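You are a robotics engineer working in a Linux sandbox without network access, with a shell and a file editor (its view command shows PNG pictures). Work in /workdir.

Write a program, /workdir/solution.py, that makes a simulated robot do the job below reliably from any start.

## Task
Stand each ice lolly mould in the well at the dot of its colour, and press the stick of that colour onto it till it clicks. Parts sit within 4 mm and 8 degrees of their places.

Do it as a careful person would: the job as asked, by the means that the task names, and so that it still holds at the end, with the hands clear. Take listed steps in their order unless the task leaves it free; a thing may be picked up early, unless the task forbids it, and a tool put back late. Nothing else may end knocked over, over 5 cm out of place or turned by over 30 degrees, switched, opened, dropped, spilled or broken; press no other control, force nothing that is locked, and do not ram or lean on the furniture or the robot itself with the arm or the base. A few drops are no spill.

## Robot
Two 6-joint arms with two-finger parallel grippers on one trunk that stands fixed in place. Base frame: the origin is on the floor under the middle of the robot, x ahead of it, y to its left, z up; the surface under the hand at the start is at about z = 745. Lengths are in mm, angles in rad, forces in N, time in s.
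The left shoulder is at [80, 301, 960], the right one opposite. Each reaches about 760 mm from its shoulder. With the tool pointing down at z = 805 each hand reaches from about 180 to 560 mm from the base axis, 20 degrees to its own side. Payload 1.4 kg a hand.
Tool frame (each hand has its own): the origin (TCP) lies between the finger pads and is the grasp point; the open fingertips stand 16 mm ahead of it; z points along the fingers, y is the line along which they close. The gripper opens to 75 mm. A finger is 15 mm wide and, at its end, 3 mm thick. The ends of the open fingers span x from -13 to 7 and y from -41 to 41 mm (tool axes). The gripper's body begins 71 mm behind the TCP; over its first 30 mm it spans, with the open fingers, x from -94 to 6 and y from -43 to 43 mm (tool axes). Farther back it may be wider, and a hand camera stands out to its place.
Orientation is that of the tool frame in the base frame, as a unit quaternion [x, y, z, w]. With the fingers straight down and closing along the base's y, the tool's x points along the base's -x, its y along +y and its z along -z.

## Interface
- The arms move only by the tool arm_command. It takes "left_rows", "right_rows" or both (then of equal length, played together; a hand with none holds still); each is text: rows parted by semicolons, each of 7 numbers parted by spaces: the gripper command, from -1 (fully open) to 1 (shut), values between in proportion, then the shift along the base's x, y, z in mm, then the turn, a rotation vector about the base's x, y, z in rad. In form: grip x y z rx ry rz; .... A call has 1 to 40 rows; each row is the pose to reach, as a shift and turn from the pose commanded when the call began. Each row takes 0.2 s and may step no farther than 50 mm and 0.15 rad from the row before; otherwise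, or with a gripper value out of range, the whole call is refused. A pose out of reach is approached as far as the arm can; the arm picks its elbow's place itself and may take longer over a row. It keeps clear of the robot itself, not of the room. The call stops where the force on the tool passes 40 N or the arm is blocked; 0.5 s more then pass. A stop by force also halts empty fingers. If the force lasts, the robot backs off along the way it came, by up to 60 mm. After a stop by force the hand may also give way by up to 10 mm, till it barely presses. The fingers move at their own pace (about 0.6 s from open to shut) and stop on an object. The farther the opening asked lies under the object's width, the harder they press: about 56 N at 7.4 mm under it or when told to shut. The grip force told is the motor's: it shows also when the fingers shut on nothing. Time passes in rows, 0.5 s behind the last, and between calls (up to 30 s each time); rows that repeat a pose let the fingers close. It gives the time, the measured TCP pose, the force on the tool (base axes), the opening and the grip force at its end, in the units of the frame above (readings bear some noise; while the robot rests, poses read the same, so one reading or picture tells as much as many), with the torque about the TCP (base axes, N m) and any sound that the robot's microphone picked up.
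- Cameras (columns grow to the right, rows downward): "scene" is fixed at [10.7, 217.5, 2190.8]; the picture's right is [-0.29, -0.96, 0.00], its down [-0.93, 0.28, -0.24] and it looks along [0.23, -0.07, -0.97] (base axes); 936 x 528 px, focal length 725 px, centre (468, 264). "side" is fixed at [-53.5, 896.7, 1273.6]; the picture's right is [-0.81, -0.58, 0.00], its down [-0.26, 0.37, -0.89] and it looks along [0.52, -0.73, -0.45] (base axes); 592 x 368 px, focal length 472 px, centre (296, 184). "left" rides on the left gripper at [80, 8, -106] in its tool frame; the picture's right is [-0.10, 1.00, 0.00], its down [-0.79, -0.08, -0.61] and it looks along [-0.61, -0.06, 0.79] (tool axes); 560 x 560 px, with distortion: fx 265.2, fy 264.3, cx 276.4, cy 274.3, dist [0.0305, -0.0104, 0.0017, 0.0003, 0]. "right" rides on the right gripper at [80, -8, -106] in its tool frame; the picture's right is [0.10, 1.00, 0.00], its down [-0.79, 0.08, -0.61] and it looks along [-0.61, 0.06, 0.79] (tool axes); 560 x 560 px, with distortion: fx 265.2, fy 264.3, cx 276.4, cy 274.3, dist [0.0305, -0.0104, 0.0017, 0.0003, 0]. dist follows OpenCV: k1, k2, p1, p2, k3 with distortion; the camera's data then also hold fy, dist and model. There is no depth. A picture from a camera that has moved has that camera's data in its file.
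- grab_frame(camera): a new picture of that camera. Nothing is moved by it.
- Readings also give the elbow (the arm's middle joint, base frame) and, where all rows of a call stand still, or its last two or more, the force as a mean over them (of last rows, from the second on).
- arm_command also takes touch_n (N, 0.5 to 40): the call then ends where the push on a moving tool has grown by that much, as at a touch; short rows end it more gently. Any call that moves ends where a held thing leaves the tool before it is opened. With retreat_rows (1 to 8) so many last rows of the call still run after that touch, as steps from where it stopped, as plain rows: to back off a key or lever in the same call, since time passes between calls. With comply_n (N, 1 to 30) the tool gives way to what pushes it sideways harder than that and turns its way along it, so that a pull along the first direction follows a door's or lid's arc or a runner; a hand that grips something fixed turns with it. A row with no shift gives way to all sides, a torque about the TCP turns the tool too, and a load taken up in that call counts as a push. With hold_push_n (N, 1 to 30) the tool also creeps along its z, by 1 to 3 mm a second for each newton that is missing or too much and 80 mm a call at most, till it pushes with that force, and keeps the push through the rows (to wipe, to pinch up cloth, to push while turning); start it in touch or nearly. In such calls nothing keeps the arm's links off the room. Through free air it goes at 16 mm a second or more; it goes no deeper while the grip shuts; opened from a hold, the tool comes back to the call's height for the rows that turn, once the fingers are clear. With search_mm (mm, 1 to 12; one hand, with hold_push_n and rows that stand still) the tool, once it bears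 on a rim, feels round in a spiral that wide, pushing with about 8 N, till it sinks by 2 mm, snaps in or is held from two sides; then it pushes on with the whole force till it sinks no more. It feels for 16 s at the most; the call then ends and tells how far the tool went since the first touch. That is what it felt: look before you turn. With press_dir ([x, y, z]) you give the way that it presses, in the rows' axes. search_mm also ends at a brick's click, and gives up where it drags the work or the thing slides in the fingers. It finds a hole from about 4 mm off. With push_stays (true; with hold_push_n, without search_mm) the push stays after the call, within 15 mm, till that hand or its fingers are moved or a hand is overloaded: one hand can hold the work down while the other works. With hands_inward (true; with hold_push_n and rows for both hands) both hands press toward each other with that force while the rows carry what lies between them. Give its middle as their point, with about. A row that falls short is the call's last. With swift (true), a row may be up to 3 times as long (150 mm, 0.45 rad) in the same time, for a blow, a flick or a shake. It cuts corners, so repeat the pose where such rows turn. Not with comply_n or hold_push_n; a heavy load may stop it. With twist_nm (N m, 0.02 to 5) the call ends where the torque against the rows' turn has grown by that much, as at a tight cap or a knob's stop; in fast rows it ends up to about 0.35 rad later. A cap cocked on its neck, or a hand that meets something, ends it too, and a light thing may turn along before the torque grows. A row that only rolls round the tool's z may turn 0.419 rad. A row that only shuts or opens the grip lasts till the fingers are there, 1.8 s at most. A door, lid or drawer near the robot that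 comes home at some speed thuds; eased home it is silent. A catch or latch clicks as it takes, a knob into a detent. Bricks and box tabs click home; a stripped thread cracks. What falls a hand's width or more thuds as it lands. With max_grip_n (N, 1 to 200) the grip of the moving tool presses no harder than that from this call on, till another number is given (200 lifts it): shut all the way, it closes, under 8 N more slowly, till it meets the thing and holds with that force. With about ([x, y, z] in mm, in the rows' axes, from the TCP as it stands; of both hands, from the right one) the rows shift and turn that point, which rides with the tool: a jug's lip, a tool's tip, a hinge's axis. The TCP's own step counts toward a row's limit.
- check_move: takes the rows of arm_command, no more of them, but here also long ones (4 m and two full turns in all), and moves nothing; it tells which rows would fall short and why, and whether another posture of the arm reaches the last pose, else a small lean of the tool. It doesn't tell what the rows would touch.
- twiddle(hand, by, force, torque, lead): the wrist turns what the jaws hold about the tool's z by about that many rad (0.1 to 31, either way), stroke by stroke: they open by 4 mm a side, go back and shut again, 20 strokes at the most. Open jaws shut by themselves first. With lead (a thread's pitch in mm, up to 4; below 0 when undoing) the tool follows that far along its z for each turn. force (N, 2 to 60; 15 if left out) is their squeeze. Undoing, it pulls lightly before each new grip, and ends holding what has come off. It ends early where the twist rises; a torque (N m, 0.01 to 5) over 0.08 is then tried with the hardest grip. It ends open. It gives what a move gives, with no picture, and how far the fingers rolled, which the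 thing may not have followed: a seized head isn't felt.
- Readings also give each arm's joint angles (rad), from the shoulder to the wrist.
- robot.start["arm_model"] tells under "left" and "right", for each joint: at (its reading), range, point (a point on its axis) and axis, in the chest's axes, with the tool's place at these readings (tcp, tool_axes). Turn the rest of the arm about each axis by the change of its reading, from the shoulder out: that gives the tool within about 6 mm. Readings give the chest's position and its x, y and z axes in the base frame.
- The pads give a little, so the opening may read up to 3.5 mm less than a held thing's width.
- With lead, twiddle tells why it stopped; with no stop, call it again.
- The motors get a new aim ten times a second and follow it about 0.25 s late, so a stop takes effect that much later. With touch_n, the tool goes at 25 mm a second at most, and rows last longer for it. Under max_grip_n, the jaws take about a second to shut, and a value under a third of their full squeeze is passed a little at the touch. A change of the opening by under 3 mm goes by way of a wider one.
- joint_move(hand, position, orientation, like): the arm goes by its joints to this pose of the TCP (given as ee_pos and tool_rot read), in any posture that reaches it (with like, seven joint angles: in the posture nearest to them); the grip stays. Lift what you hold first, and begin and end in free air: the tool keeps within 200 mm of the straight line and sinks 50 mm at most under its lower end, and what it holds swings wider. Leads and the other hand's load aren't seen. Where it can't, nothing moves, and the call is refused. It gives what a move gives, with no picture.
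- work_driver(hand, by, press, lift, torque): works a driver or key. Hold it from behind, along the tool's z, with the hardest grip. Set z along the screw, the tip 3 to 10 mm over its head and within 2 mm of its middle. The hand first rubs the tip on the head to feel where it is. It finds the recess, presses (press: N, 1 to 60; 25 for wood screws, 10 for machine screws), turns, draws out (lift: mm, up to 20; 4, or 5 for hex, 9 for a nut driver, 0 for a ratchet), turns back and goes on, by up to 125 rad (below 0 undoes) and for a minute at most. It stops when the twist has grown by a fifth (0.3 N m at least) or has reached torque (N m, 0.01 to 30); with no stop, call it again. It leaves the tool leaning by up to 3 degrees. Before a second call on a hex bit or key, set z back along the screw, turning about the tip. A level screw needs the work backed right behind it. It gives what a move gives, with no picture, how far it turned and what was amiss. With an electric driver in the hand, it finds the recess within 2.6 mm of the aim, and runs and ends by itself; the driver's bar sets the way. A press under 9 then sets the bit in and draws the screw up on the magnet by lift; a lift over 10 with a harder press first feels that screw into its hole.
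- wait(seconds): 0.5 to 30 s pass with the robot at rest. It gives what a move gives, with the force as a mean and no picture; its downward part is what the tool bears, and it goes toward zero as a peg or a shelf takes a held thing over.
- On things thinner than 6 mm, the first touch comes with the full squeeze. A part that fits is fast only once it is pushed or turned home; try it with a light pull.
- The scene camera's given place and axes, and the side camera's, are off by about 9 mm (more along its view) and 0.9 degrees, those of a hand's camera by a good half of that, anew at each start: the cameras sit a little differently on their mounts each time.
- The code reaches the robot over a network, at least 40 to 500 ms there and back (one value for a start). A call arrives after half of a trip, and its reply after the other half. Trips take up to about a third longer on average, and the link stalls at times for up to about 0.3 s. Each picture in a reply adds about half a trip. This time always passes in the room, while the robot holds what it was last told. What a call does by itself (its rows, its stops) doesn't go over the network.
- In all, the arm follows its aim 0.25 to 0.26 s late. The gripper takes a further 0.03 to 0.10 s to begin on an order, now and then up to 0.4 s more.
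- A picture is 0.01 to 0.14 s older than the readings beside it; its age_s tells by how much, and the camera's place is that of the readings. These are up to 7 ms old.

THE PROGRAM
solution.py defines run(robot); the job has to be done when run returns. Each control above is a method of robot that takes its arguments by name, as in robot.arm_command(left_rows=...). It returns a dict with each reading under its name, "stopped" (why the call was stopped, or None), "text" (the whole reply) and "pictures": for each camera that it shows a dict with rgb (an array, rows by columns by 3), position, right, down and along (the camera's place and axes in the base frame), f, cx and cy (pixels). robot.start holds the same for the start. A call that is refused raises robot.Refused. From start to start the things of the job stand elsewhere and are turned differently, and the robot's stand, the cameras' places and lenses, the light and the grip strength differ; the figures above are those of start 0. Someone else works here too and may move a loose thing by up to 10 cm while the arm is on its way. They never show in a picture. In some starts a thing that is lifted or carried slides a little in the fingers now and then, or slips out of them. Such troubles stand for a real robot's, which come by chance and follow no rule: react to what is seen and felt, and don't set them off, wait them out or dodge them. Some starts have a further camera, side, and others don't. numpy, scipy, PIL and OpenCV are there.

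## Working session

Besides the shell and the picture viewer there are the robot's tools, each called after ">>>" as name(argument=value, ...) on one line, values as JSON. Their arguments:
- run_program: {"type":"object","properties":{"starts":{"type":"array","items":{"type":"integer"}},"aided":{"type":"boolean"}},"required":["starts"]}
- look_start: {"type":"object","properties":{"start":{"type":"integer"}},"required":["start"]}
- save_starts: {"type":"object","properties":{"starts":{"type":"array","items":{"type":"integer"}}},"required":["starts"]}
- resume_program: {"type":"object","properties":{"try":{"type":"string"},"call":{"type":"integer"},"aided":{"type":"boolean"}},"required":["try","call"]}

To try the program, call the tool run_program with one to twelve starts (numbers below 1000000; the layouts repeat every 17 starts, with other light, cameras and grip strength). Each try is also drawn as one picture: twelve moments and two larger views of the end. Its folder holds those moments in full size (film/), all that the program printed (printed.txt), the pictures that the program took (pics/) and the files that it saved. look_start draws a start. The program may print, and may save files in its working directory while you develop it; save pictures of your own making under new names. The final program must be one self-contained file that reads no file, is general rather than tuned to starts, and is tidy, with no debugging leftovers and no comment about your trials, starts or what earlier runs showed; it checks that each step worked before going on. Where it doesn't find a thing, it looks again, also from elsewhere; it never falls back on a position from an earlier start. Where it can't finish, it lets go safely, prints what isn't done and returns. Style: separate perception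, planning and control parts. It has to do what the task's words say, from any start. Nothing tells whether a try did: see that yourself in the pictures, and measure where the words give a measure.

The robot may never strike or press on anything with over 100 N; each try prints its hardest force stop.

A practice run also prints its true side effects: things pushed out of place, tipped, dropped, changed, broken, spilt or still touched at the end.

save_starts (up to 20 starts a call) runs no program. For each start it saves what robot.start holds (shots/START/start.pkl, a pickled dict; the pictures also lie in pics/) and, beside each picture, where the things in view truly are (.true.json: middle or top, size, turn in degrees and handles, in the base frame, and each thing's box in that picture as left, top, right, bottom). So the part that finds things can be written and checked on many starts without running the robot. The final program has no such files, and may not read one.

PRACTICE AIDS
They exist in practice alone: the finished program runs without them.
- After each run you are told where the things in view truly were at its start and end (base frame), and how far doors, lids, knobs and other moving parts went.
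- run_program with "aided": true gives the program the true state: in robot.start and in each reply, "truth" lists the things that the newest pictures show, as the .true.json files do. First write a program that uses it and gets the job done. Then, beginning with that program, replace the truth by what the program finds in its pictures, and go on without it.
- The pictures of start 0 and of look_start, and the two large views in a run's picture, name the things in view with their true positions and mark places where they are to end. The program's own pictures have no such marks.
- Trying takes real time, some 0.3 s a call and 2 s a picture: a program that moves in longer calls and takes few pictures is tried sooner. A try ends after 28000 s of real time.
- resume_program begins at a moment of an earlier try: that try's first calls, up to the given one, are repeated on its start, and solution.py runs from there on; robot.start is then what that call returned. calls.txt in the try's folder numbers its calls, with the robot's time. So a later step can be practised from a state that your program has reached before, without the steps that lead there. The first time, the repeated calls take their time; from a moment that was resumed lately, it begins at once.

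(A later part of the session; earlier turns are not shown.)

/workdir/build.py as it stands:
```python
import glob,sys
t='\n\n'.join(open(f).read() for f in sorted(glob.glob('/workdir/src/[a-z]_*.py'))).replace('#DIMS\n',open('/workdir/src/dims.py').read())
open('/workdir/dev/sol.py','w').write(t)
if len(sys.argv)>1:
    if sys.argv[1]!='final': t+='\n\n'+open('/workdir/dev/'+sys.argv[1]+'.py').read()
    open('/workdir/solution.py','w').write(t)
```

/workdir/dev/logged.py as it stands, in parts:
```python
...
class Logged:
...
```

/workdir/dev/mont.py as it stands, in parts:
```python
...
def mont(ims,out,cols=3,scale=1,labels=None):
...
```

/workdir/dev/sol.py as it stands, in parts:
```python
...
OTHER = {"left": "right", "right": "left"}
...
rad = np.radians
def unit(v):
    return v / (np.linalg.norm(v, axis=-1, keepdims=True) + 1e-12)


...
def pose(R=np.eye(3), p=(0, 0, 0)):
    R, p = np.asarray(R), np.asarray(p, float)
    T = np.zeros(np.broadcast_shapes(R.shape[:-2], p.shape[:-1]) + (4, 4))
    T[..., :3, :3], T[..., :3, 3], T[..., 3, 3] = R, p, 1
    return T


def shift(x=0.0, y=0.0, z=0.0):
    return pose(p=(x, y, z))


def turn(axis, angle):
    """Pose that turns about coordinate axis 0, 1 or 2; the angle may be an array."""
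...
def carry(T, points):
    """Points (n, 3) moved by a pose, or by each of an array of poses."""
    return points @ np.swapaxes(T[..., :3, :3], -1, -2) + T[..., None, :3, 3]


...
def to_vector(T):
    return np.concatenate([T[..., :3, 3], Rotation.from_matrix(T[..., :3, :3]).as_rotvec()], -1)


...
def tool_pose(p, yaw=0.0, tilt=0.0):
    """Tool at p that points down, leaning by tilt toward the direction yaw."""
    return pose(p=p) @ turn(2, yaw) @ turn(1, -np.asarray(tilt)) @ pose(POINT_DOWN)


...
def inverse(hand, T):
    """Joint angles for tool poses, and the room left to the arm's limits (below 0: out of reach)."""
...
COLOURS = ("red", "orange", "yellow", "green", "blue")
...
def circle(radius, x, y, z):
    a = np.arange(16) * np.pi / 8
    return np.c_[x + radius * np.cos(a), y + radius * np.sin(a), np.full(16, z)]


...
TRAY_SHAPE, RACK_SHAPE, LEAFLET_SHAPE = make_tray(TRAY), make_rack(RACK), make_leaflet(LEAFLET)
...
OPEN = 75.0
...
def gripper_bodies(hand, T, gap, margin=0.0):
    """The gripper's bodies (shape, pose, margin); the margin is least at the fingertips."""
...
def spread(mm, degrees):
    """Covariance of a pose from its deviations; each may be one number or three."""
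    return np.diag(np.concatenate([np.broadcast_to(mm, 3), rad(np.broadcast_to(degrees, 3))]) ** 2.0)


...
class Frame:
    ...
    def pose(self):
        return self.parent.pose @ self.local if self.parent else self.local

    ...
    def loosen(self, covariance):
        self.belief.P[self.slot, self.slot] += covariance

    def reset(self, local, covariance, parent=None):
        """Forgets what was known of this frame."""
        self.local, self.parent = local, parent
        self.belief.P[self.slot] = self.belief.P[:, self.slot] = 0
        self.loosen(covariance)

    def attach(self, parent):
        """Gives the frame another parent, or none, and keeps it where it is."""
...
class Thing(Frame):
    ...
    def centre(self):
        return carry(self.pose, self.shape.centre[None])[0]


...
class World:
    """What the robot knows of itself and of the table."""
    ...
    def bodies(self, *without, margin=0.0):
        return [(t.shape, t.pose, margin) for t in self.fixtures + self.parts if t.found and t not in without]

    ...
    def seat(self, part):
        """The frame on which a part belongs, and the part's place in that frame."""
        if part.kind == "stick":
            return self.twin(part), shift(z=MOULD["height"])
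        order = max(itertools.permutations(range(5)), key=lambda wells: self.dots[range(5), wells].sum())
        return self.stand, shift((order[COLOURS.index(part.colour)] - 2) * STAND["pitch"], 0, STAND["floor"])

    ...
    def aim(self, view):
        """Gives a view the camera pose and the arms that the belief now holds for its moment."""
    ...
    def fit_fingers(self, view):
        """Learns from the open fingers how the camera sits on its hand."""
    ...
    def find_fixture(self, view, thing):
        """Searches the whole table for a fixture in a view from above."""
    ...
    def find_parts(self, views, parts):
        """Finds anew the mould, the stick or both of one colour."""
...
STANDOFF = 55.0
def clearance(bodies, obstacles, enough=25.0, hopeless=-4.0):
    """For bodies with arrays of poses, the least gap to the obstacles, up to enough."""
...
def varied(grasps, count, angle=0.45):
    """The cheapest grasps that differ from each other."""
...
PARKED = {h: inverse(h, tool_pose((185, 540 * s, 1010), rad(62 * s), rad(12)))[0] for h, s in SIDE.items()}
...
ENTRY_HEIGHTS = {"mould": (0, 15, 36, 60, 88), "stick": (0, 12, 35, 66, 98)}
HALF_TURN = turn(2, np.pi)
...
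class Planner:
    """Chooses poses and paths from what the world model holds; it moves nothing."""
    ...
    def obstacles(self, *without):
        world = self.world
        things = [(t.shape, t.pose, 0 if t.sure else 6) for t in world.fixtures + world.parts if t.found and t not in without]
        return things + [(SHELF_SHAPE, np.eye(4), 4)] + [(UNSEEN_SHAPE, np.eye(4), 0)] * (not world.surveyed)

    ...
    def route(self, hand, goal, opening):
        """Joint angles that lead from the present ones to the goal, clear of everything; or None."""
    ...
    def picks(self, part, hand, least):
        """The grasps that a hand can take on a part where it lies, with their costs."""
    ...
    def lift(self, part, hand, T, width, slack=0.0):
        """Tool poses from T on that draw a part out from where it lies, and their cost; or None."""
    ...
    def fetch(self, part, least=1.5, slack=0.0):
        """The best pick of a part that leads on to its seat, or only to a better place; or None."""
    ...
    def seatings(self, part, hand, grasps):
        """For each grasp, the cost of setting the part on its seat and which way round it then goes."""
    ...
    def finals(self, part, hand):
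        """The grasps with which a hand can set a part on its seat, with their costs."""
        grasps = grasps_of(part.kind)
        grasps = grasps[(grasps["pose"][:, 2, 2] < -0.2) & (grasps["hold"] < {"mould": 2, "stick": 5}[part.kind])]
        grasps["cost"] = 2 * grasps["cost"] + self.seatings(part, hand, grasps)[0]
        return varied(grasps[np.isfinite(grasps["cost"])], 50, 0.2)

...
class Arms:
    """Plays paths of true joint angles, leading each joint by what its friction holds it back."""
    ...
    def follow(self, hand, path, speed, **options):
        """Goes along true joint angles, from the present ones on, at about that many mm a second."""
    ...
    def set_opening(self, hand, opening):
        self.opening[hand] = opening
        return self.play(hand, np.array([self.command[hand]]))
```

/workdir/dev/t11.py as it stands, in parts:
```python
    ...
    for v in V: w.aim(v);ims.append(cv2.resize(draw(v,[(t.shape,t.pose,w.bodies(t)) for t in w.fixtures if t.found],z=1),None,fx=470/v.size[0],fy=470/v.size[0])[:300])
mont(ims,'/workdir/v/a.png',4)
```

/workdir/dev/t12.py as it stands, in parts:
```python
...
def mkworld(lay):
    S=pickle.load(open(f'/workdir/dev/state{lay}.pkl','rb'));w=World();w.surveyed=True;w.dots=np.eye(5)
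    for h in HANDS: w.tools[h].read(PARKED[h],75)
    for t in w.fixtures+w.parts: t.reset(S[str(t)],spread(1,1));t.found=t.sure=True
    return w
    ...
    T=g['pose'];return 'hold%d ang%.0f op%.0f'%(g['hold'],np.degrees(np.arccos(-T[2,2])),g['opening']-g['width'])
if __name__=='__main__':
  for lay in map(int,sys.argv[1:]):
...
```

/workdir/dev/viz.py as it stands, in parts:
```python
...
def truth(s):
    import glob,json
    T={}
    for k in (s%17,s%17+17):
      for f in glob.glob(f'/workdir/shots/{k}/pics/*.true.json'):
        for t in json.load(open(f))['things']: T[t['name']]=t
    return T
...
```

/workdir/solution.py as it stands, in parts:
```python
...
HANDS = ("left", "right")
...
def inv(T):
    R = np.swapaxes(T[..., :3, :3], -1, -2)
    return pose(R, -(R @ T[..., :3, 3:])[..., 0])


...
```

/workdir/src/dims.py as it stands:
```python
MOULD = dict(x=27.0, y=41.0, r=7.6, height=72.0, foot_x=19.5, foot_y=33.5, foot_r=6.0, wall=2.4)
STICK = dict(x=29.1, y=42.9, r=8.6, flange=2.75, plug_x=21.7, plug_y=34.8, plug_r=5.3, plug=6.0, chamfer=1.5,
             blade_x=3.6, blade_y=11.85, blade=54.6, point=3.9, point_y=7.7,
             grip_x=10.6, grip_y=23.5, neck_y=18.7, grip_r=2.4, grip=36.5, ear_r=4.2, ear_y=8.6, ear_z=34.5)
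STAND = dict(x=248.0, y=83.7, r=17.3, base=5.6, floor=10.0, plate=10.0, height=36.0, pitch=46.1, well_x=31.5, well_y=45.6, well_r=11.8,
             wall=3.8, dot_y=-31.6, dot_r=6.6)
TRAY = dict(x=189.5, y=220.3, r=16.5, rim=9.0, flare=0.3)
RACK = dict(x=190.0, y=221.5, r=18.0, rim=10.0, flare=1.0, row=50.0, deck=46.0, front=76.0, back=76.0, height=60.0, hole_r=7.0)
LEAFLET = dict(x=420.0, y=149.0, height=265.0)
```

```bash
cd /workdir && sed -n 252,290p src/g_planner.py; export OMP_NUM_THREADS=1 OPENBLAS_NUM_THREADS=1; python3 build.py; cd dev; (timeout 500 python3 t12.py 0 1 2 3 4 5 6 7 8 > m1.txt 2>&1 &); timeout 500 python3 t12.py 9 10 11 12 13 14 15 16 > m2.txt 2>&1; sleep 5; cat m1.txt m2.txt
```

```text
        """Those options for the other hand that keep clear of a hand's grasp, coming and going."""
        taker = OTHER[hand]
        options = options[options["pose"][:, :3, 2] @ grasp["pose"][:3, 2] < 0.4]
        gap = np.full(len(options), 12.0)
        for back, away in ((0, 0), (20, 0), (STANDOFF, 0), (0, 20), (0, 45)):
            alive = gap > 3
            if alive.any():
                giving = gripper_bodies(hand, grasp["pose"] @ shift(z=-away), grasp["width"] + (0 if back else 12))
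                opening = options["width"][alive] + (0 if away else 16)
                gap[alive] = np.minimum(gap[alive], clearance(gripper_bodies(taker, options["pose"][alive] @ shift(z=-back), opening), giving, 12.0, 3))
        options["opening"] = options["width"] + 16
        options["cost"] += shortfall(gap, 11, 5)
        return options[gap > 3]

    def meeting(self, part, hand, grasp, taken):
        """A pose of the part in the air where both hands can hold it, and its cost; or None."""
        places = np.array(list(itertools.product((330, 400), (-90, 0, 90), (900, 970))), float)
        poses = (pose(p=places)[:, None] @ self.turns).reshape(-1, 4, 4)
        costs = (poses[:, 2, 3] - 900) / 300
        for h, G in ((hand, grasp["pose"]), (OTHER[hand], taken["pose"])):
            for back in (0, STANDOFF):
                joints, room = self.reach(h, poses @ G @ shift(z=-back))
                costs = costs + 0.3 * (((joints - EASY_JOINTS) / (3, 2, 2, 1.5, 1.3, 2.2)) ** 2).sum(1)
                poses, costs = poses[room > 0.15], costs[room > 0.15]
        order = np.argsort(costs)[:60]
        if not len(order):
            return None
        poses, costs, obstacles = poses[order], costs[order], self.obstacles(part)
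        arms = {}
        for h, G in ((hand, grasp["pose"]), (OTHER[hand], taken["pose"])):
            joints = inverse(h, poses @ G)[0]
            arms[h] = (gripper_bodies(h, poses @ G, 40.0), link_bodies(h, joints))
            costs += np.where(self.arm_gaps(h, joints, OPEN, obstacles, 25.0) > 22, 0, np.inf)
        for h in HANDS:
            costs += np.where(clearance(arms[h][1], arms[OTHER[h]][0] + arms[OTHER[h]][1]) > 15, 0, np.inf)
        return (poses[costs.argmin()], costs.min()) if np.isfinite(costs.min()) else None

    def handover(self, part, hand, grasp, count, finals):
        """The first of so many hand-overs that end in a grasp fit for the seat; or None."""
0 rm:l H0 hold0 ang30 op20 tilt30 c0.8 0s | om:l H0 hold1 ang15 op20 tilt15 c1.0 0s | ym:l H0 hold0 ang15 op20 tilt15 c1.2 0s | gm:l H0 hold0 ang15 op20 tilt15 c1.0 0s | bm:l H0 hold0 ang15 op20 tilt15 c1.2 0s | os:l H0 hold0 ang45 op20 tilt45 c1.8 0s | ys:r H1 hold6 ang120 op20 tilt21 c5.1 0s | gs:r H1 hold8 ang120 op20 tilt13 c5.1 0s | bs:l H0 hold0 ang30 op20 tilt32 c1.1 0s | rs:NONE 0s
1 rm:l H0 hold1 ang15 op20 tilt15 c1.0 0s | om:l H0 hold1 ang15 op20 tilt15 c1.0 0s | ym:l H0 hold0 ang15 op20 tilt15 c1.4 0s | gm:l H0 hold1 ang15 op20 tilt15 c0.8 0s | bm:l H0 hold1 ang30 op20 tilt30 c1.4 0s | rs:l H0 hold2 ang45 op20 tilt48 c5.9 0s | ys:r H1 hold8 ang75 op11 tilt34 c6.8 0s | gs:r H1 hold8 ang105 op20 tilt2 c7.0 0s | bs:l H0 hold0 ang45 op20 tilt46 c1.9 0s | os:NONE 0s
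2 rm:l H0 hold0 ang30 op20 tilt30 c0.7 0s | om:l H0 hold0 ang30 op20 tilt30 c1.6 0s | ym:l H0 hold0 ang30 op20 tilt30 c1.6 0s | gm:r H0 hold0 ang15 op20 tilt15 c1.5 0s | bm:l H0 hold0 ang30 op20 tilt30 c1.6 0s | os:r H2 hold3 ang75 op20 tilt31 c13.5 0s | gs:r H1 hold8 ang105 op20 tilt4 c5.3 0s | rs:r H1 hold3 ang90 op20 tilt13 c5.3 0s | bs:r H0 hold0 ang15 op20 tilt15 c0.7 0s | ys:NONE 0s
3 rm:l H0 hold1 ang45 op11 tilt45 c4.5 0s | om:l H0 hold1 ang15 op20 tilt15 c0.7 0s | ym:l H0 hold1 ang15 op20 tilt15 c0.9 0s | gm:l H0 hold1 ang0 op20 tilt0 c0.6 0s | bm:l H0 hold1 ang0 op20 tilt0 c0.8 0s | rs:l H0 hold2 ang30 op20 tilt31 c2.5 0s | os:r H1 hold8 ang75 op11 tilt33 c11.2 0s | ys:r H1 hold8 ang120 op20 tilt13 c6.2 0s | gs:l H1 hold7 ang75 op20 tilt31 c7.2 0s | bs:r H1 hold8 ang135 op20 tilt29 c6.4 0s
4 rm:l H0 hold0 ang30 op20 tilt30 c0.9 0s | om:l H0 hold1 ang30 op20 tilt30 c1.4 0s | ym:l H0 hold0 ang15 op20 tilt15 c1.1 0s | gm:l H0 hold0 ang15 op20 tilt15 c0.9 0s | bm:l H0 hold0 ang15 op20 tilt15 c0.9 0s | rs:r H0 hold0 ang30 op20 tilt30 c0.8 0s | ys:r H1 hold8 ang90 op20 tilt17 c5.5 0s | bs:r H0 hold0 ang60 op20 tilt62 c3.4 0s | os:NONE 0s | gs:NONE 0s
5 rm:l H0 hold1 ang30 op20 tilt30 c1.7 0s | om:l H0 hold0 ang15 op20 tilt15 c0.9 0s | ym:l H0 hold0 ang15 op20 tilt15 c1.1 0s | gm:l H0 hold1 ang15 op20 tilt15 c1.1 0s | bm:l H0 hold0 ang15 op20 tilt15 c1.2 0s | rs:l H0 hold0 ang30 op20 tilt30 c1.0 0s | os:r H1 hold7 ang105 op20 tilt2 c5.3 0s | ys:r H1 hold0 ang30 op20 tilt31 c12.3 1s | gs:r H1 hold6 ang120 op20 tilt67 c8.9 1s | bs:NONE 0s
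6 rm:l H0 hold0 ang30 op20 tilt30 c0.8 0s | om:l H0 hold1 ang30 op20 tilt30 c1.3 0s | ym:l H0 hold1 ang15 op20 tilt15 c0.8 0s | gm:l H0 hold1 ang15 op20 tilt15 c1.0 0s | bm:l H0 hold1 ang30 op20 tilt30 c1.4 0s | rs:r H1 hold8 ang135 op20 tilt27 c6.0 0s | os:l H2 hold0 ang60 op20 tilt55 c10.1 0s | gs:l H2 hold2 ang75 op20 tilt20 c11.6 0s | ys:NONE 0s | bs:NONE 0s
7 rm:l H0 hold1 ang30 op20 tilt30 c1.4 0s | om:l H0 hold1 ang15 op20 tilt15 c0.9 0s | ym:l H0 hold0 ang15 op20 tilt15 c1.6 0s | gm:l H0 hold1 ang15 op20 tilt15 c1.0 0s | bm:l H0 hold1 ang15 op20 tilt15 c0.9 0s | rs:r H1 hold7 ang120 op20 tilt12 c5.5 0s | ys:r H1 hold3 ang105 op20 tilt26 c5.9 0s | gs:l H2 hold2 ang75 op20 tilt17 c14.5 0s | os:NONE 0s | bs:NONE 0s
8 rm:l H0 hold0 ang30 op20 tilt30 c0.9 0s | om:l H0 hold0 ang15 op20 tilt15 c1.1 0s | ym:l H0 hold0 ang15 op20 tilt15 c1.3 0s | gm:l H0 hold0 ang30 op20 tilt30 c2.0 0s | bm:l H0 hold0 ang30 op20 tilt30 c1.7 0s | rs:r H1 hold8 ang105 op20 tilt5 c5.1 0s | ys:r H1 hold8 ang105 op20 tilt1 c5.4 0s | gs:r H1 hold6 ang135 op20 tilt70 c8.1 0s | os:NONE 0s | bs:NONE 0s
9 om:l H0 hold0 ang15 op20 tilt15 c0.4 0s | ym:l H0 hold0 ang15 op20 tilt15 c1.0 0s | gm:l H0 hold0 ang15 op20 tilt15 c1.0 0s | bm:l H0 hold0 ang15 op20 tilt15 c0.9 0s | rm:l HNone hold1 ang60 op20 tilt60 c10.1 0s | rs:l H0 hold0 ang30 op20 tilt30 c1.0 0s | os:r H1 hold3 ang75 op20 tilt31 c6.9 0s | ys:r H1 hold8 ang90 op20 tilt16 c4.9 0s | bs:r H1 hold8 ang75 op20 tilt33 c6.2 0s | gs:NONE 0s
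10 rm:l H0 hold0 ang30 op20 tilt30 c0.7 0s | om:l H0 hold0 ang15 op20 tilt15 c1.3 0s | ym:l H0 hold0 ang30 op20 tilt30 c1.6 0s | gm:l H0 hold0 ang15 op20 tilt15 c1.2 0s | bm:l H0 hold1 ang30 op20 tilt30 c1.6 0s | rs:r H1 hold8 ang150 op20 tilt42 c6.8 0s | os:r H1 hold0 ang60 op20 tilt60 c11.1 1s | ys:r H1 hold8 ang90 op20 tilt16 c4.9 0s | gs:r H1 hold8 ang90 op20 tilt16 c5.5 0s | bs:r H0 hold0 ang45 op20 tilt42 c1.6 0s
11 rm:l H0 hold0 ang30 op20 tilt30 c0.8 0s | om:l H0 hold1 ang0 op20 tilt0 c1.0 0s | ym:l H0 hold0 ang15 op20 tilt15 c1.1 0s | gm:l H0 hold0 ang15 op20 tilt15 c0.9 0s | bm:l H0 hold0 ang15 op20 tilt15 c1.0 0s | ys:r H1 hold7 ang90 op20 tilt15 c4.9 0s | gs:r H1 hold8 ang90 op20 tilt16 c5.1 0s | rs:NONE 0s | os:r HNone hold2 ang60 op20 tilt57 c11.0 1s | bs:NONE 0s
12 om:l H0 hold0 ang15 op20 tilt15 c0.4 0s | ym:l H0 hold1 ang15 op20 tilt15 c1.2 0s | gm:l H0 hold0 ang15 op20 tilt15 c1.2 0s | bm:l H0 hold0 ang15 op20 tilt15 c1.0 0s | rm:l HNone hold1 ang60 op20 tilt60 c10.2 0s | rs:r H1 hold6 ang180 op11 tilt71 c10.8 0s | os:l H0 hold0 ang60 op20 tilt60 c3.5 0s | gs:l H0 hold0 ang30 op20 tilt41 c1.3 0s | bs:r H0 hold0 ang45 op20 tilt46 c1.8 0s | ys:NONE 0s
13 rm:l H0 hold0 ang30 op20 tilt30 c0.9 0s | om:l H0 hold0 ang15 op20 tilt15 c1.1 0s | ym:l H0 hold0 ang15 op20 tilt15 c1.3 0s | gm:l H0 hold0 ang15 op20 tilt15 c0.9 0s | bm:l H0 hold1 ang0 op20 tilt0 c0.8 0s | rs:l H0 hold0 ang30 op20 tilt30 c1.3 0s | os:r H1 hold0 ang60 op20 tilt60 c11.4 0s | ys:r H1 hold8 ang120 op20 tilt14 c5.5 0s | gs:l H1 hold8 ang135 op11 tilt30 c11.5 0s | bs:NONE 0s
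14 rm:l H0 hold0 ang15 op20 tilt15 c0.6 0s | om:l H0 hold1 ang15 op20 tilt15 c1.0 0s | ym:l H0 hold1 ang30 op20 tilt30 c1.4 0s | gm:l H0 hold1 ang15 op20 tilt15 c1.1 0s | bm:l H0 hold0 ang15 op20 tilt15 c1.5 0s | rs:l H0 hold0 ang15 op20 tilt15 c0.7 0s | ys:r H1 hold8 ang105 op20 tilt2 c4.9 0s | gs:r H1 hold3 ang90 op20 tilt16 c5.6 0s | os:NONE 0s | bs:NONE 0s
15 aside green r hold6 ang90 op20 c10.8 | rm:l H0 hold1 ang15 op20 tilt15 c1.3 0s | om:l H0 hold0 ang15 op20 tilt15 c0.9 0s | ym:l H0 hold0 ang15 op20 tilt15 c1.1 0s | gm:l H0 hold1 ang15 op20 tilt15 c1.0 0s | bm:l H0 hold1 ang30 op20 tilt30 c1.4 0s | rs:l H0 hold0 ang30 op20 tilt31 c1.0 0s | ys:l H0 hold0 ang30 op20 tilt33 c1.0 0s | gs:r H1 hold8 ang90 op20 tilt16 c5.0 0s | os:NONE 0s | bs:NONE 0s
16 aside green l hold8 ang135 op20 c10.1 | rm:l H0 hold0 ang30 op20 tilt30 c0.8 0s | om:l H0 hold0 ang30 op20 tilt30 c1.6 0s | ym:l H0 hold0 ang15 op20 tilt15 c1.0 0s | gm:l H0 hold0 ang15 op20 tilt15 c0.9 0s | bm:l H0 hold1 ang15 op20 tilt15 c1.1 0s | rs:l H2 hold2 ang45 op20 tilt47 c11.3 0s | ys:r H1 hold8 ang120 op20 tilt15 c5.4 0s | gs:r H1 hold8 ang90 op20 tilt16 c4.7 0s | os:NONE 0s | bs:NONE 0s
```

View /workdir/start0/pics/000_scene.png

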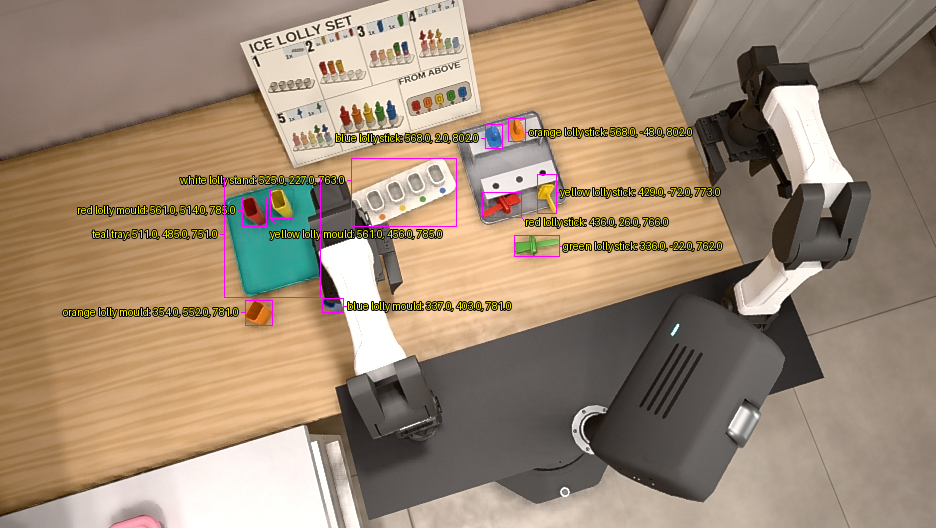

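View /workdir/start0/pics/000_side.png

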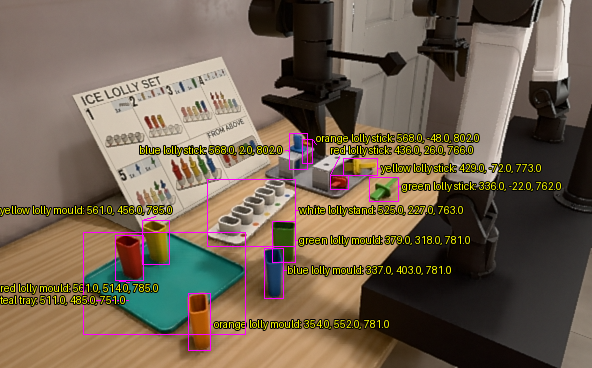

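```bash
cd /workdir/dev && export OMP_NUM_THREADS=1 OPENBLAS_NUM_THREADS=1 && cat > t13.py <<'E'
from t12 import *
bad={0:'r',1:'o',2:'y',4:'og',5:'b',6:'yb',7:'ob',8:'ob',9:'g',11:'rob',12:'y',13:'b',14:'ob',15:'ob',16:'ob'}
ims=[]
for lay,cs in bad.items():
    w=mkworld(lay);P=Planner(w)
    for t in list(w.moulds.values())+[t for c,t in w.sticks.items() if c[0] not in cs]:
        f,l=w.seat(t);t.reset(l,spread(1,1),f)
    for c,t in w.sticks.items():
        if c[0] not in cs: continue
        L=inv(w.rack.pose)@t.pose
        s=f'{lay} {c} world {t.pose[:3,3].round(0)} ax {t.pose[:3,2].round(2)} rack {L[:3,3].round(0)} ax {L[:3,2].round(2)} x {L[:3,0].round(2)} pen {clearance([(t.shape,t.pose[None],0)],P.obstacles(t))[0]:.1f}'
        for h in HANDS:
            pk=P.picks(t,h,1.5);v=varied(pk,10) if len(pk) else []
            s+=f' | {h[0]} picks {len(pk)}/{len(P.picks(t,h,-1))} lifts {sum(P.lift(t,h,t.pose@g["pose"],g["width"]) is not None for g in v)}/{sum(P.lift(t,h,t.pose@g["pose"],g["width"],2) is not None for g in v)} fin {len(P.finals(t,h))}'
        print(s)
E
python3 t13.py
```

```text
0 red world [438.  18. 764.] ax [ 0.27 -0.92 -0.27] rack [-42. -80.  19.] ax [ 0.92  0.28 -0.27] x [-0.27 -0.04 -0.96] pen -0.4 | l picks 0/2 lifts 0/0 fin 46 | r picks 0/0 lifts 0/0 fin 0
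1 orange world [584. -77. 763.] ax [-0.48  0.82 -0.31] rack [52. 73. 18.] ax [-0.82 -0.48 -0.31] x [ 0.24  0.21 -0.95] pen -1.9 | l picks 0/0 lifts 0/0 fin 40 | r picks 0/0 lifts 0/0 fin 8
2 yellow world [ 511. -352.  770.] ax [ 0.68 -0.73 -0.08] rack [77.  0. 25.] ax [ 0.73  0.68 -0.08] x [-0.69  0.73  0.  ] pen -0.4 | l picks 0/0 lifts 0/0 fin 16 | r picks 0/0 lifts 0/0 fin 38
4 orange world [ 781. -242.  759.] ax [-0.9   0.32 -0.29] rack [ 67. 270.  14.] ax [-0.32 -0.9  -0.29] x [ 0.14  0.26 -0.95] pen 25.0 | l picks 0/0 lifts 0/0 fin 20 | r picks 0/0 lifts 0/0 fin 28
4 green world [422. -89. 766.] ax [ 0.17  0.96 -0.22] rack [-86. -89.  21.] ax [-0.96  0.17 -0.22] x [ 0.15 -0.34 -0.93] pen -0.4 | l picks 0/0 lifts 0/0 fin 50 | r picks 0/0 lifts 0/0 fin 12
5 blue world [619. -26. 768.] ax [ 0.97 -0.01  0.24] rack [-49. 108.  23.] ax [0.01 0.97 0.24] x [-0.03  0.24 -0.97] pen 0.4 | l picks 0/0 lifts 0/0 fin 28 | r picks 0/0 lifts 0/0 fin 14
6 yellow world [ 499. -105.  767.] ax [ 0.94  0.08 -0.32] rack [ 80. -12.  22.] ax [-0.08  0.94 -0.32] x [-0.44  0.25  0.86] pen -0.4 | l picks 0/0 lifts 0/0 fin 40 | r picks 0/0 lifts 0/0 fin 8
6 blue world [582.  15. 763.] ax [-0.83 -0.46 -0.31] rack [-40.  71.  18.] ax [ 0.46 -0.83 -0.31] x [-0.29  0.19 -0.94] pen -1.9 | l picks 0/0 lifts 0/0 fin 28 | r picks 0/0 lifts 0/0 fin 2
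7 orange world [ 715. -148.  759.] ax [-0.31  0.91 -0.28] rack [170. 206.  14.] ax [-0.9  -0.32 -0.28] x [ 0.29  0.04 -0.96] pen 25.0 | l picks 0/0 lifts 0/0 fin 50 | r picks 0/0 lifts 0/0 fin 8
7 blue world [610. 104. 767.] ax [ 0.97 -0.13 -0.2 ] rack [-81.  99.  22.] ax [ 0.13  0.97 -0.2 ] x [-0.38 -0.14 -0.91] pen -0.5 | l picks 0/0 lifts 0/0 fin 30 | r picks 0/0 lifts 0/0 fin 0
8 orange world [ 653. -148.  764.] ax [ 0.85  0.52 -0.04] rack [73. 92. 19.] ax [-0.52  0.85 -0.04] x [ 0.03 -0.03 -1.  ] pen -0.8 | l picks 0/0 lifts 0/0 fin 18 | r picks 0/0 lifts 0/0 fin 0
8 blue world [631. -54. 764.] ax [-0.73  0.63 -0.26] rack [-21.  70.  19.] ax [-0.63 -0.73 -0.26] x [-0.13 -0.23  0.96] pen -0.4 | l picks 0/0 lifts 0/0 fin 16 | r picks 0/0 lifts 0/0 fin 12
9 green world [506.   9. 769.] ax [ 0.96  0.05 -0.29] rack [-84.  -5.  24.] ax [-0.05  0.96 -0.29] x [-0.58 -0.26 -0.77] pen -1.1 | l picks 0/0 lifts 0/0 fin 36 | r picks 0/0 lifts 0/0 fin 10
11 red world [497. -32. 764.] ax [-0.33  0.91 -0.27] rack [  7. -14.  19.] ax [-0.91 -0.33 -0.27] x [ 0.42 -0.58 -0.7 ] pen -1.9 | l picks 0/0 lifts 0/0 fin 38 | r picks 0/0 lifts 0/0 fin 0
11 orange world [ 562. -114.  812.] ax [ 0.05 -0.    1.  ] rack [89. 51. 67.] ax [0.   0.05 1.  ] x [ 0.46 -0.88  0.05] pen 1.2 | l picks 6/10 lifts 0/0 fin 36 | r picks 16/28 lifts 2/2 fin 0
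11 blue world [529.  67. 765.] ax [ 0.01  0.88 -0.47] rack [-92.  18.  20.] ax [-0.88  0.01 -0.47] x [ 0.47 -0.02 -0.88] pen 0.6 | l picks 0/0 lifts 0/0 fin 38 | r picks 0/0 lifts 0/0 fin 12
12 yellow world [ 500. -118.  763.] ax [ 0.47 -0.83 -0.3 ] rack [ 20. -10.  18.] ax [ 0.85  0.44 -0.3 ] x [0.14 0.36 0.92] pen -1.9 | l picks 0/0 lifts 0/0 fin 38 | r picks 0/0 lifts 0/0 fin 4
13 blue world [510. -37. 764.] ax [-0.94  0.23 -0.25] rack [-38.  -1.  19.] ax [-0.23 -0.94 -0.25] x [-0.01 -0.25  0.97] pen -0.4 | l picks 0/0 lifts 0/0 fin 50 | r picks 0/0 lifts 0/0 fin 28
14 orange world [519. -91. 764.] ax [-0.87 -0.44 -0.23] rack [66.  8. 19.] ax [ 0.43 -0.87 -0.23] x [ 0.29 -0.11  0.95] pen -1.9 | l picks 0/0 lifts 0/0 fin 50 | r picks 0/4 lifts 0/0 fin 0
14 blue world [640. -50. 760.] ax [ 0.93 -0.25 -0.27] rack [ 26. 130.  15.] ax [ 0.25  0.93 -0.27] x [-0.08 -0.26 -0.96] pen 6.9 | l picks 0/0 lifts 0/0 fin 28 | r picks 0/0 lifts 0/0 fin 8
15 orange world [777. -64. 759.] ax [-0.96 -0.05 -0.29] rack [-11. 266.  14.] ax [ 0.05 -0.96 -0.29] x [-0.03  0.28 -0.96] pen 20.7 | l picks 0/0 lifts 0/0 fin 50 | r picks 0/0 lifts 0/0 fin 4
15 blue world [523. -15. 764.] ax [-0.96  0.17 -0.23] rack [-60.  12.  19.] ax [-0.17 -0.96 -0.23] x [ 0.07  0.22 -0.97] pen -0.4 | l picks 0/3 lifts 0/0 fin 28 | r picks 0/3 lifts 0/0 fin 12
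16 orange world [598. -84. 764.] ax [ 0.67 -0.74 -0.01] rack [47. 86. 19.] ax [ 0.7   0.71 -0.01] x [0.   0.02 1.  ] pen -0.4 | l picks 0/0 lifts 0/0 fin 30 | r picks 0/0 lifts 0/0 fin 0
16 blue world [612.  35. 764.] ax [ 0.91  0.41 -0.03] rack [-72.  92.  19.] ax [-0.47  0.88 -0.03] x [-0.03 -0.05 -1.  ] pen -1.1 | l picks 0/0 lifts 0/0 fin 36 | r picks 0/0 lifts 0/0 fin 10
```

```bash
cd /workdir/dev && export OMP_NUM_THREADS=1 OPENBLAS_NUM_THREADS=1 && cat > rend.py <<'E'
from viz import *
COL={'red':(220,30,30),'orange':(255,130,0),'yellow':(240,220,0),'green':(40,170,40),'blue':(40,100,255),None:(200,200,200)}
def render(items,C,scale=1.5,size=(400,400)):
    """items (shape,T,rgb); C camera pose (x right,y down,z along), orthographic zbuffer"""
    W,H=size;zb=np.full((H,W),1e9,np.float32);im=np.full((H,W,3),(120,95,60),np.uint8)
    for sh,T,col in items:
        M=inv(C)@T
        for b in sh.blocks:
            for tri in b.triangles:
                P=carry(M,tri);n=np.cross(P[1]-P[0],P[2]-P[0])
                if abs(n[2])<1e-6: continue
                q=P[:,:2]*scale+(W/2,H/2);lo=np.maximum(q.min(0).astype(int),0);hi=np.minimum(q.max(0).astype(int)+2,(W,H))
                if (hi<=lo).any(): continue
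                m=np.zeros((hi[1]-lo[1],hi[0]-lo[0]),np.uint8);cv2.fillConvexPoly(m,((q-lo)*16).astype(np.int32),1,8,4)
                X,Y=np.meshgrid((np.arange(lo[0],hi[0])-W/2)/scale,(np.arange(lo[1],hi[1])-H/2)/scale)
                Z=np.clip(P[0,2]-(n[0]*(X-P[0,0])+n[1]*(Y-P[0,1]))/n[2],P[:,2].min(),P[:,2].max())
                sub=zb[lo[1]:hi[1],lo[0]:hi[0]];k=(m>0)&(Z<sub);sub[k]=Z[k]
                n=unit(n)*np.sign(-n[2]);im[lo[1]:hi[1],lo[0]:hi[0]][k]=np.array(col)*(0.55+0.45*max(0,n@unit(np.array([-.3,-.4,-.85]))))
    return im
def cam(at,yaw=0,tilt=0): return tool_pose(at,rad(yaw),rad(tilt))@turn(2,-np.pi/2)
def scene(w,deck=True):
    it=[]
    for t in w.fixtures+w.parts:
        if not t.found: continue
        if t.kind=='rack' and not deck:
            class S: blocks=[b for b in t.shape.blocks if b.centre[2]<55]
            it.append((S,t.pose,(170,170,190)))
        else: it.append((t.shape,t.pose,COL[t.colour] if t.kind!='tray' else (0,150,140)))
    return it
def grip(h,T,gap): return [(s,U,(70,70,70)) for s,U,_ in gripper_bodies(h,T,gap)]
E
cat > t14.py <<'E'
from t12 import *
from rend import *
ims=[]
for lay in range(17):
    w=mkworld(lay);c=w.rack.pose[:3,3]+(10,0,0);C=cam(c);im=render(scene(w,False),C,1.0,(330,330))
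    for b in RACK_SHAPE.blocks:
        if b.centre[2]>55:
            q=carry(inv(C)@w.rack.pose,b.corners)[:,:2]+165;cv2.polylines(im,[cv2.convexHull(q.astype(np.int32))],True,(255,255,255))
    cv2.putText(im,f'{lay} {w.rack.pose[:2,3].round(0)}',(3,15),0,.5,(255,255,255));ims.append(im)
mont(ims,'/workdir/v/a.png',6)
E
cat mont.py; python3 t14.py
```

```text
import sys
from PIL import Image,ImageDraw
def mont(ims,out,cols=3,scale=1,labels=None):
    ims=[(Image.open(i) if isinstance(i,str) else Image.fromarray(i)).convert('RGB') for i in ims]
    ims=[i.resize((int(i.width*scale),int(i.height*scale)),Image.LANCZOS) for i in ims]
    w=max(i.width for i in ims);h=max(i.height for i in ims)
    W=Image.new('RGB',(w*min(cols,len(ims)),h*((len(ims)+cols-1)//cols)))
    for k,i in enumerate(ims):
        if labels: ImageDraw.Draw(i).text((3,3),str(labels[k]),fill=(255,0,255))
        W.paste(i,((k%cols)*w,(k//cols)*h))
    W.save(out)
```

View /workdir/v/a.png

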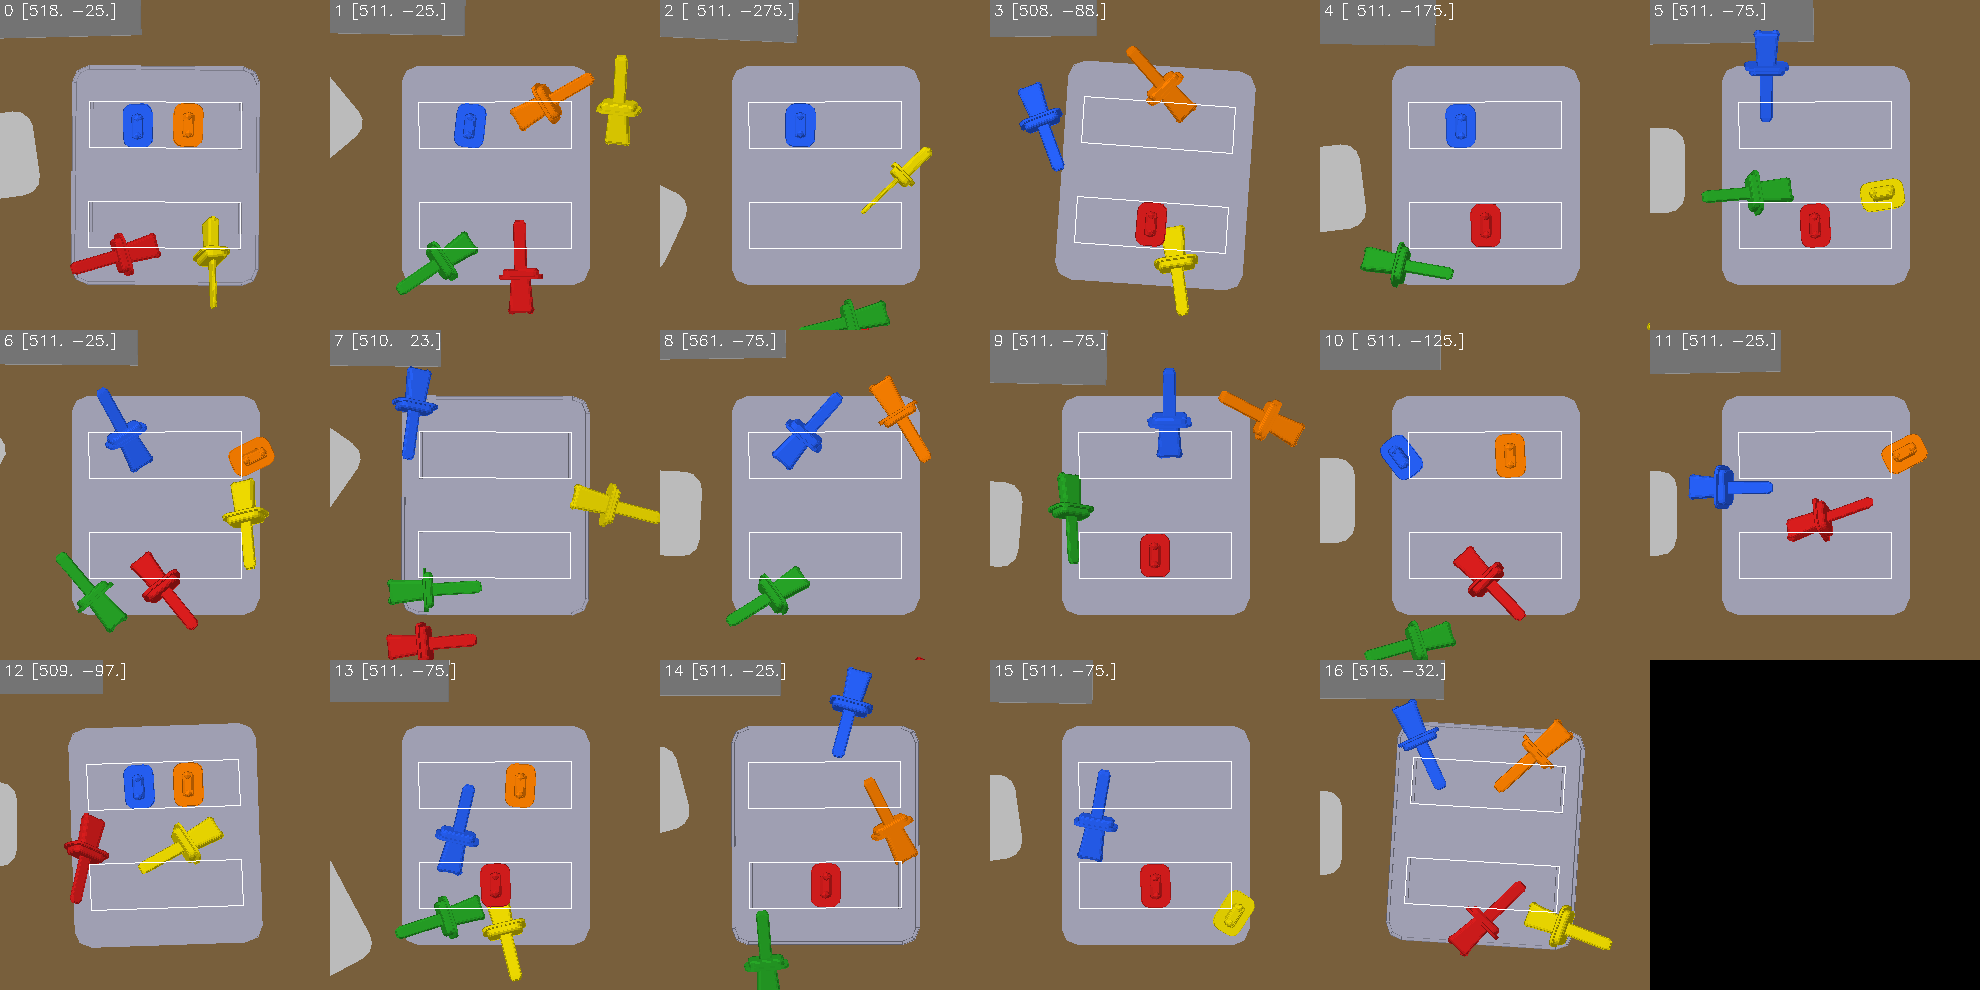

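```bash
cd /workdir
cat > src/i_skills.py <<'E'
# ======================================================================================
# Control: skills, each of which checks by sight and touch that it worked
# ======================================================================================

SURVEY = {"left": (((400, 480, 950), 20, 10, 20), ((450, 330, 930), -20, 20, 10), ((380, 180, 940), 0, 15, -35), ((420, 40, 940), -35, 25, -15)),
          "right": (((400, -350, 950), 10, 10, 0), ((470, -200, 930), 40, 25, -10), ((350, -80, 940), 0, 20, 20), ((400, 50, 950), 35, 25, 0))}
FAST, SLOW = 170.0, 45.0


class Trouble(Exception):
    """A step did not go as planned."""


class Skills:
    def __init__(self, robot):
        self.world = World()
        self.planner = Planner(self.world)
        self.arms = Arms(robot, self.world)
        self.fixed_cameras = [camera for camera in ("scene", "side") if camera in robot.start["pictures"]]
        for hand in HANDS:
            self.world.fit_fingers(self.world.view(hand, robot.start["pictures"][hand]))

    # ---- moving

    def travel(self, hand, goal):
        """Goes through free air to some joint angles; the other arm makes way if need be."""
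        tool = self.world.tools[hand]
        if np.abs(tool.joints - goal).max() < 0.03:
            return
        for attempt in range(4):
            way = self.planner.route(hand, goal, max(tool.gap, self.arms.opening[hand]))
            if way is not None:
                if not self.arms.follow(hand, way, FAST):
                    raise Trouble(f"the {hand} arm met something on its way")
                return
            if attempt == 0 and goal is not PARKED[hand]:
                self.park(OTHER[hand])
        raise Trouble(f"the {hand} arm has no free way")

    def park(self, hand):
        self.travel(hand, PARKED[hand])

    def glide(self, hand, *poses, speed=SLOW):
        if not self.arms.glide(hand, poses, speed):
            raise Trouble(f"the {hand} hand met something")

    # ---- looking

    def look(self, camera, *focus):
        """Takes a picture and measures what it shows; gives the view and what was seen of each thing."""
        view = self.arms.look(camera)
        if camera in HANDS and self.world.tools[camera].gap > OPEN - 1.5:
            self.world.fit_fingers(view)
        return view, self.world.observe(view, focus)

    def sight(self, hand, *things):
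        """Measures the things with a hand's camera; all of them have to be where they are expected."""
        seen = self.look(hand, *things)[1]
        for thing in things:
            if not seen.get(thing):
                thing.sure = False
                raise Trouble(f"the {thing} isn't seen where it was expected")

    def survey(self):
        """Finds everything, from above and with both hands' cameras."""
        world = self.world
        for hand in HANDS:
            self.park(hand)
        views = [self.arms.look("scene")]
        for fixture in (world.tray, world.leaflet, world.stand, world.rack):
            world.find_fixture(views[0], fixture)
        views += [self.look(camera)[0] for camera in self.fixed_cameras[1:]]
        for hand in HANDS:
            for place, *angles in SURVEY[hand]:
                yaw, tilt, roll = rad(angles)
                self.travel(hand, inverse(hand, tool_pose(place, yaw, tilt) @ turn(2, roll))[0])
                views.append(self.look(hand)[0])
            self.park(hand)
        for colour in COLOURS:
            world.find_parts([world.aim(view) for view in views], [world.moulds[colour], world.sticks[colour]])
        world.surveyed = True

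    # ---- taking hold

    def close_in(self, part, hand, grasp):
        """From the standoff, brings the fingers round a part under the eye of their camera."""
        self.glide(hand, part.pose @ grasp["pose"] @ shift(z=-24))
        self.sight(hand, part)
        self.glide(hand, part.pose @ grasp["pose"] @ shift(z=-14), part.pose @ grasp["pose"], speed=30)
        self.arms.settle(hand, part.pose @ grasp["pose"], 1.8)

    def take(self, part, hand, grasp):
        """Shuts the fingers, which draw the part to their middle."""
        tool = self.world.tools[hand]
        self.arms.set_opening(hand, 0)
        if not grasp["width"] - 4.5 < tool.gap < grasp["width"] + 3:
            raise Trouble(f"the {part} isn't held as planned")
        off = (inv(part.pose @ grasp["pose"]) @ tool.pose)[:3, 3] * (1, 0, 1)
        part.reset(inv(grasp["pose"] @ pose(p=off)), spread(1.5, 3), tool)

    def pick(self, part, plan):
        hand, grasp = plan.hand, plan.grasp
        self.arms.opening[hand] = grasp["opening"]
        self.travel(hand, inverse(hand, part.pose @ grasp["pose"] @ shift(z=-STANDOFF))[0])
        self.sight(hand, part)
        lift = self.planner.lift(part, hand, part.pose @ grasp["pose"], grasp["width"], 1.0)
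        if not lift:
            raise Trouble(f"the {part} can't be drawn out")
        self.close_in(part, hand, grasp)
        self.take(part, hand, grasp)
        self.glide(hand, *lift[0])
        self.sight(hand, part)

    # ---- putting down

    def bring(self, part, hand, way):
        """Carries a part to just over its seat; gives a function for the tool's pose at a height over that."""
        frame, local = self.world.seat(part)
        heights = ENTRY_HEIGHTS[part.kind]

        def over(height):
            return shift(z=height) @ frame.pose @ local @ way @ inv(part.local)

        self.travel(hand, inverse(hand, over(heights[-1]))[0])
        self.sight(hand, part, frame)
        return over
E
cat > dev/trace.py <<'E'
"""dev tracing: checkpoints, overlays, truth"""
import sys,pickle,time,os,glob,io
import numpy as np,cv2
from logged import Logged
np.set_printoptions(precision=1,suppress=True,linewidth=200)
class Tracer:
    def __init__(s,G,robot,n0=0):
        s.G=G;s.robot=Logged(robot);s.robot.n=n0;s.f=open('trace.txt','w');s.t0=time.time();s.k=0;s.truth={};s.sk=None
    def log(s,*a):
        r=s.sk.arms.reply if s.sk else {}
        print(f"[{s.robot.n} t{r.get('time_s',0):.0f} r{time.time()-s.t0:.0f}]",*a,file=s.f,flush=True)
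    def shared(s):
        G=s.G;d={('shape',k):v for k,v in G['SHAPES'].items()};d['robot']=s.robot
        d.update({('cls',k):v for k,v in G.items() if isinstance(v,type) and getattr(v,'__module__','')==G['__name__']})
        return d
    def save(s,obj,tag=''):
        ids={id(v):k for k,v in s.shared().items()}
        class P(pickle.Pickler):
            def persistent_id(p,o): return ids.get(id(o))
        with open(f'ck{s.robot.n}.pkl','wb') as f: P(f).dump(obj)
        s.log('checkpoint',tag)
    def load(s,path):
        d=s.shared()
        class U(pickle.Unpickler):
            def persistent_load(p,k): return d[k]
        return U(open(path,'rb')).load()
    def overlay(s,view,w,seen,focus):
        G=s.G;im=(255*(view.rgb/255.)**.8).astype(np.uint8);z=1.5;im=cv2.resize(im,None,fx=z,fy=z,interpolation=cv2.INTER_CUBIC)
        for t in w.fixtures+w.parts:
            if not t.found: continue
            col={True:(255,255,255),False:(255,0,255),None:(0,255,255)}[seen.get(t)]
            for p in G['Edges'](view,t.shape,t.pose,t.colour,w.bodies(t)).pixels:
                if np.abs(p).max()<5000: cv2.circle(im,tuple(((p+.5)*z*8-4).astype(int)),6,col,-1,cv2.LINE_AA,3)
        cv2.putText(im,f'{s.robot.n} {view.camera} '+' '.join(f'{t}:{seen.get(t)}' for t in focus),(5,20),0,.6,(0,255,0),2)
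        os.makedirs('ov',exist_ok=True);cv2.imwrite(f'ov/{s.robot.n:04d}.jpg',im[...,::-1],[1,88])
    def install(s):
        G=s.G;W=G['World'];A=G['Arms'];S=G['Skills']
        ob=W.observe
        def observe(w,view,focus=()):
            before={t:(t.pose,t.local) for t in focus};cam=w.cameras[view.camera].pose
            seen=ob(w,view,focus);cam2=w.cameras[view.camera].pose;out=[]
            for t in focus:
                mm,a=G['apart'](G['inv'](cam)@before[t][0],G['inv'](cam2)@t.pose);out.append(f'{t}:{seen.get(t)} {mm:.1f}mm {np.degrees(a):.1f}d')
            s.log('  look',view.camera,'; '.join(out),'| lost:',[str(t) for t,v in seen.items() if v is False]);s.overlay(view,w,seen,focus);return seen
        W.observe=observe
        ti=A.take_in
        def take_in(a,r):
            ti(a,r)
            if r.get('stopped') or 'click' in r.get('text','') or 'thud' in r.get('text',''): s.log('  !!',r.get('stopped'),[l for l in r['text'].split('\n') if 'sound' in l or 'click' in l or 'thud' in l])
        A.take_in=take_in
        se=A.settle
        def settle(a,h,T,tol,*x,**k):
            e0=G['apart'](a.world.tools[h].pose,T)[0];n=s.robot.n;e=se(a,h,T,tol,*x,**k);s.log(f'  settle {e0:.1f}->{e:.1f} in {s.robot.n-n}');return e
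        A.settle=settle
    def true(s,cam='scene'):
        r=s.robot.grab_frame(camera=cam)
        for t in r.get('truth') or []: s.truth[t['name']]=t
        return s.truth
E
cat > dev/w_e1.py <<'E'
import sys
sys.path.insert(0,'/workdir/dev')
from trace import Tracer
def run(robot):
    tr=Tracer(globals(),robot);tr.install();sk=tr.sk=Skills(tr.robot);w,P,arms=sk.world,sk.planner,sk.arms
    sk.survey();tr.save(sk,'surveyed')
    tr.log([(str(p),round(p.rating,2)) for p in w.parts])
    def true(*names):
        T=tr.true()
        for n,t in T.items():
            if any(x in n for x in names): tr.log('    true',n,t['centre'],t['yaw'],t.get('tilt'))
    def state(h,tag): r=arms.reply;tr.log('   ',tag,'z',w.tools[h].pose[:3,3],'F',r[h+'_ft_force'],'gap',r[h+'_finger_gap'],r[h+'_grip_force'])
    for c in ('orange','blue'):
        m=w.moulds[c];plan=P.fetch(m);h=plan.hand;tr.log('pick',m,plan.hand,plan.grasp['hold'],plan.cost)
        sk.pick(m,plan);state(h,'lifted');tr.save(sk,'lifted')
        way=(np.eye(4),HALF_TURN)[P.seatings(m,h,plan.grasp[None])[1][0]]
        over=sk.bring(m,h,way);sk.glide(h,over(36));sk.sight(h,m,w.stand);arms.settle(h,over(33),1.0,m.local,0.3);sk.sight(h,m,w.stand)
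        for z in (16,4,0,-4,-8):
            sk.glide(h,over(z),speed=30);state(h,f'z{z} '+str((inv(w.stand.pose)@m.pose)[:3,3]))
        true(c+' lolly m','stand')
        m.attach(w.stand);m.loosen(spread(2,3));arms.set_opening(h,plan.grasp['width']+10);sk.glide(h,w.tools[h].pose@shift(z=-50));sk.sight(h,m)
        tr.log('seated',to_vector(m.local));true(c+' lolly m','stand');tr.save(sk,'seated')
    s=w.sticks['blue'];plan=P.fetch(s);h=plan.hand;tr.log('pick',s,plan.hand,plan.grasp['hold'],plan.cost)
    sk.pick(s,plan);state(h,'lifted');tr.save(sk,'lifted')
    way=(np.eye(4),HALF_TURN)[P.seatings(s,h,plan.grasp[None])[1][0]];m=w.moulds['blue']
    over=sk.bring(s,h,way);sk.glide(h,over(66));sk.sight(h,s,m);sk.glide(h,over(14));sk.sight(h,s,m);arms.settle(h,over(10),.8,s.local,0.3);sk.sight(h,s,m)
    tr.save(sk,'above')
    for z in (5,0,-5,-12,-20,-30,-45):
        arms.glide(h,[over(z)],30);state(h,f'z{z} '+str((inv(m.pose)@s.pose)[:3,3]));true('blue')
    print(arms.reply['text'])
E
python3 build.py w_e1
```

```text
(no output)
```

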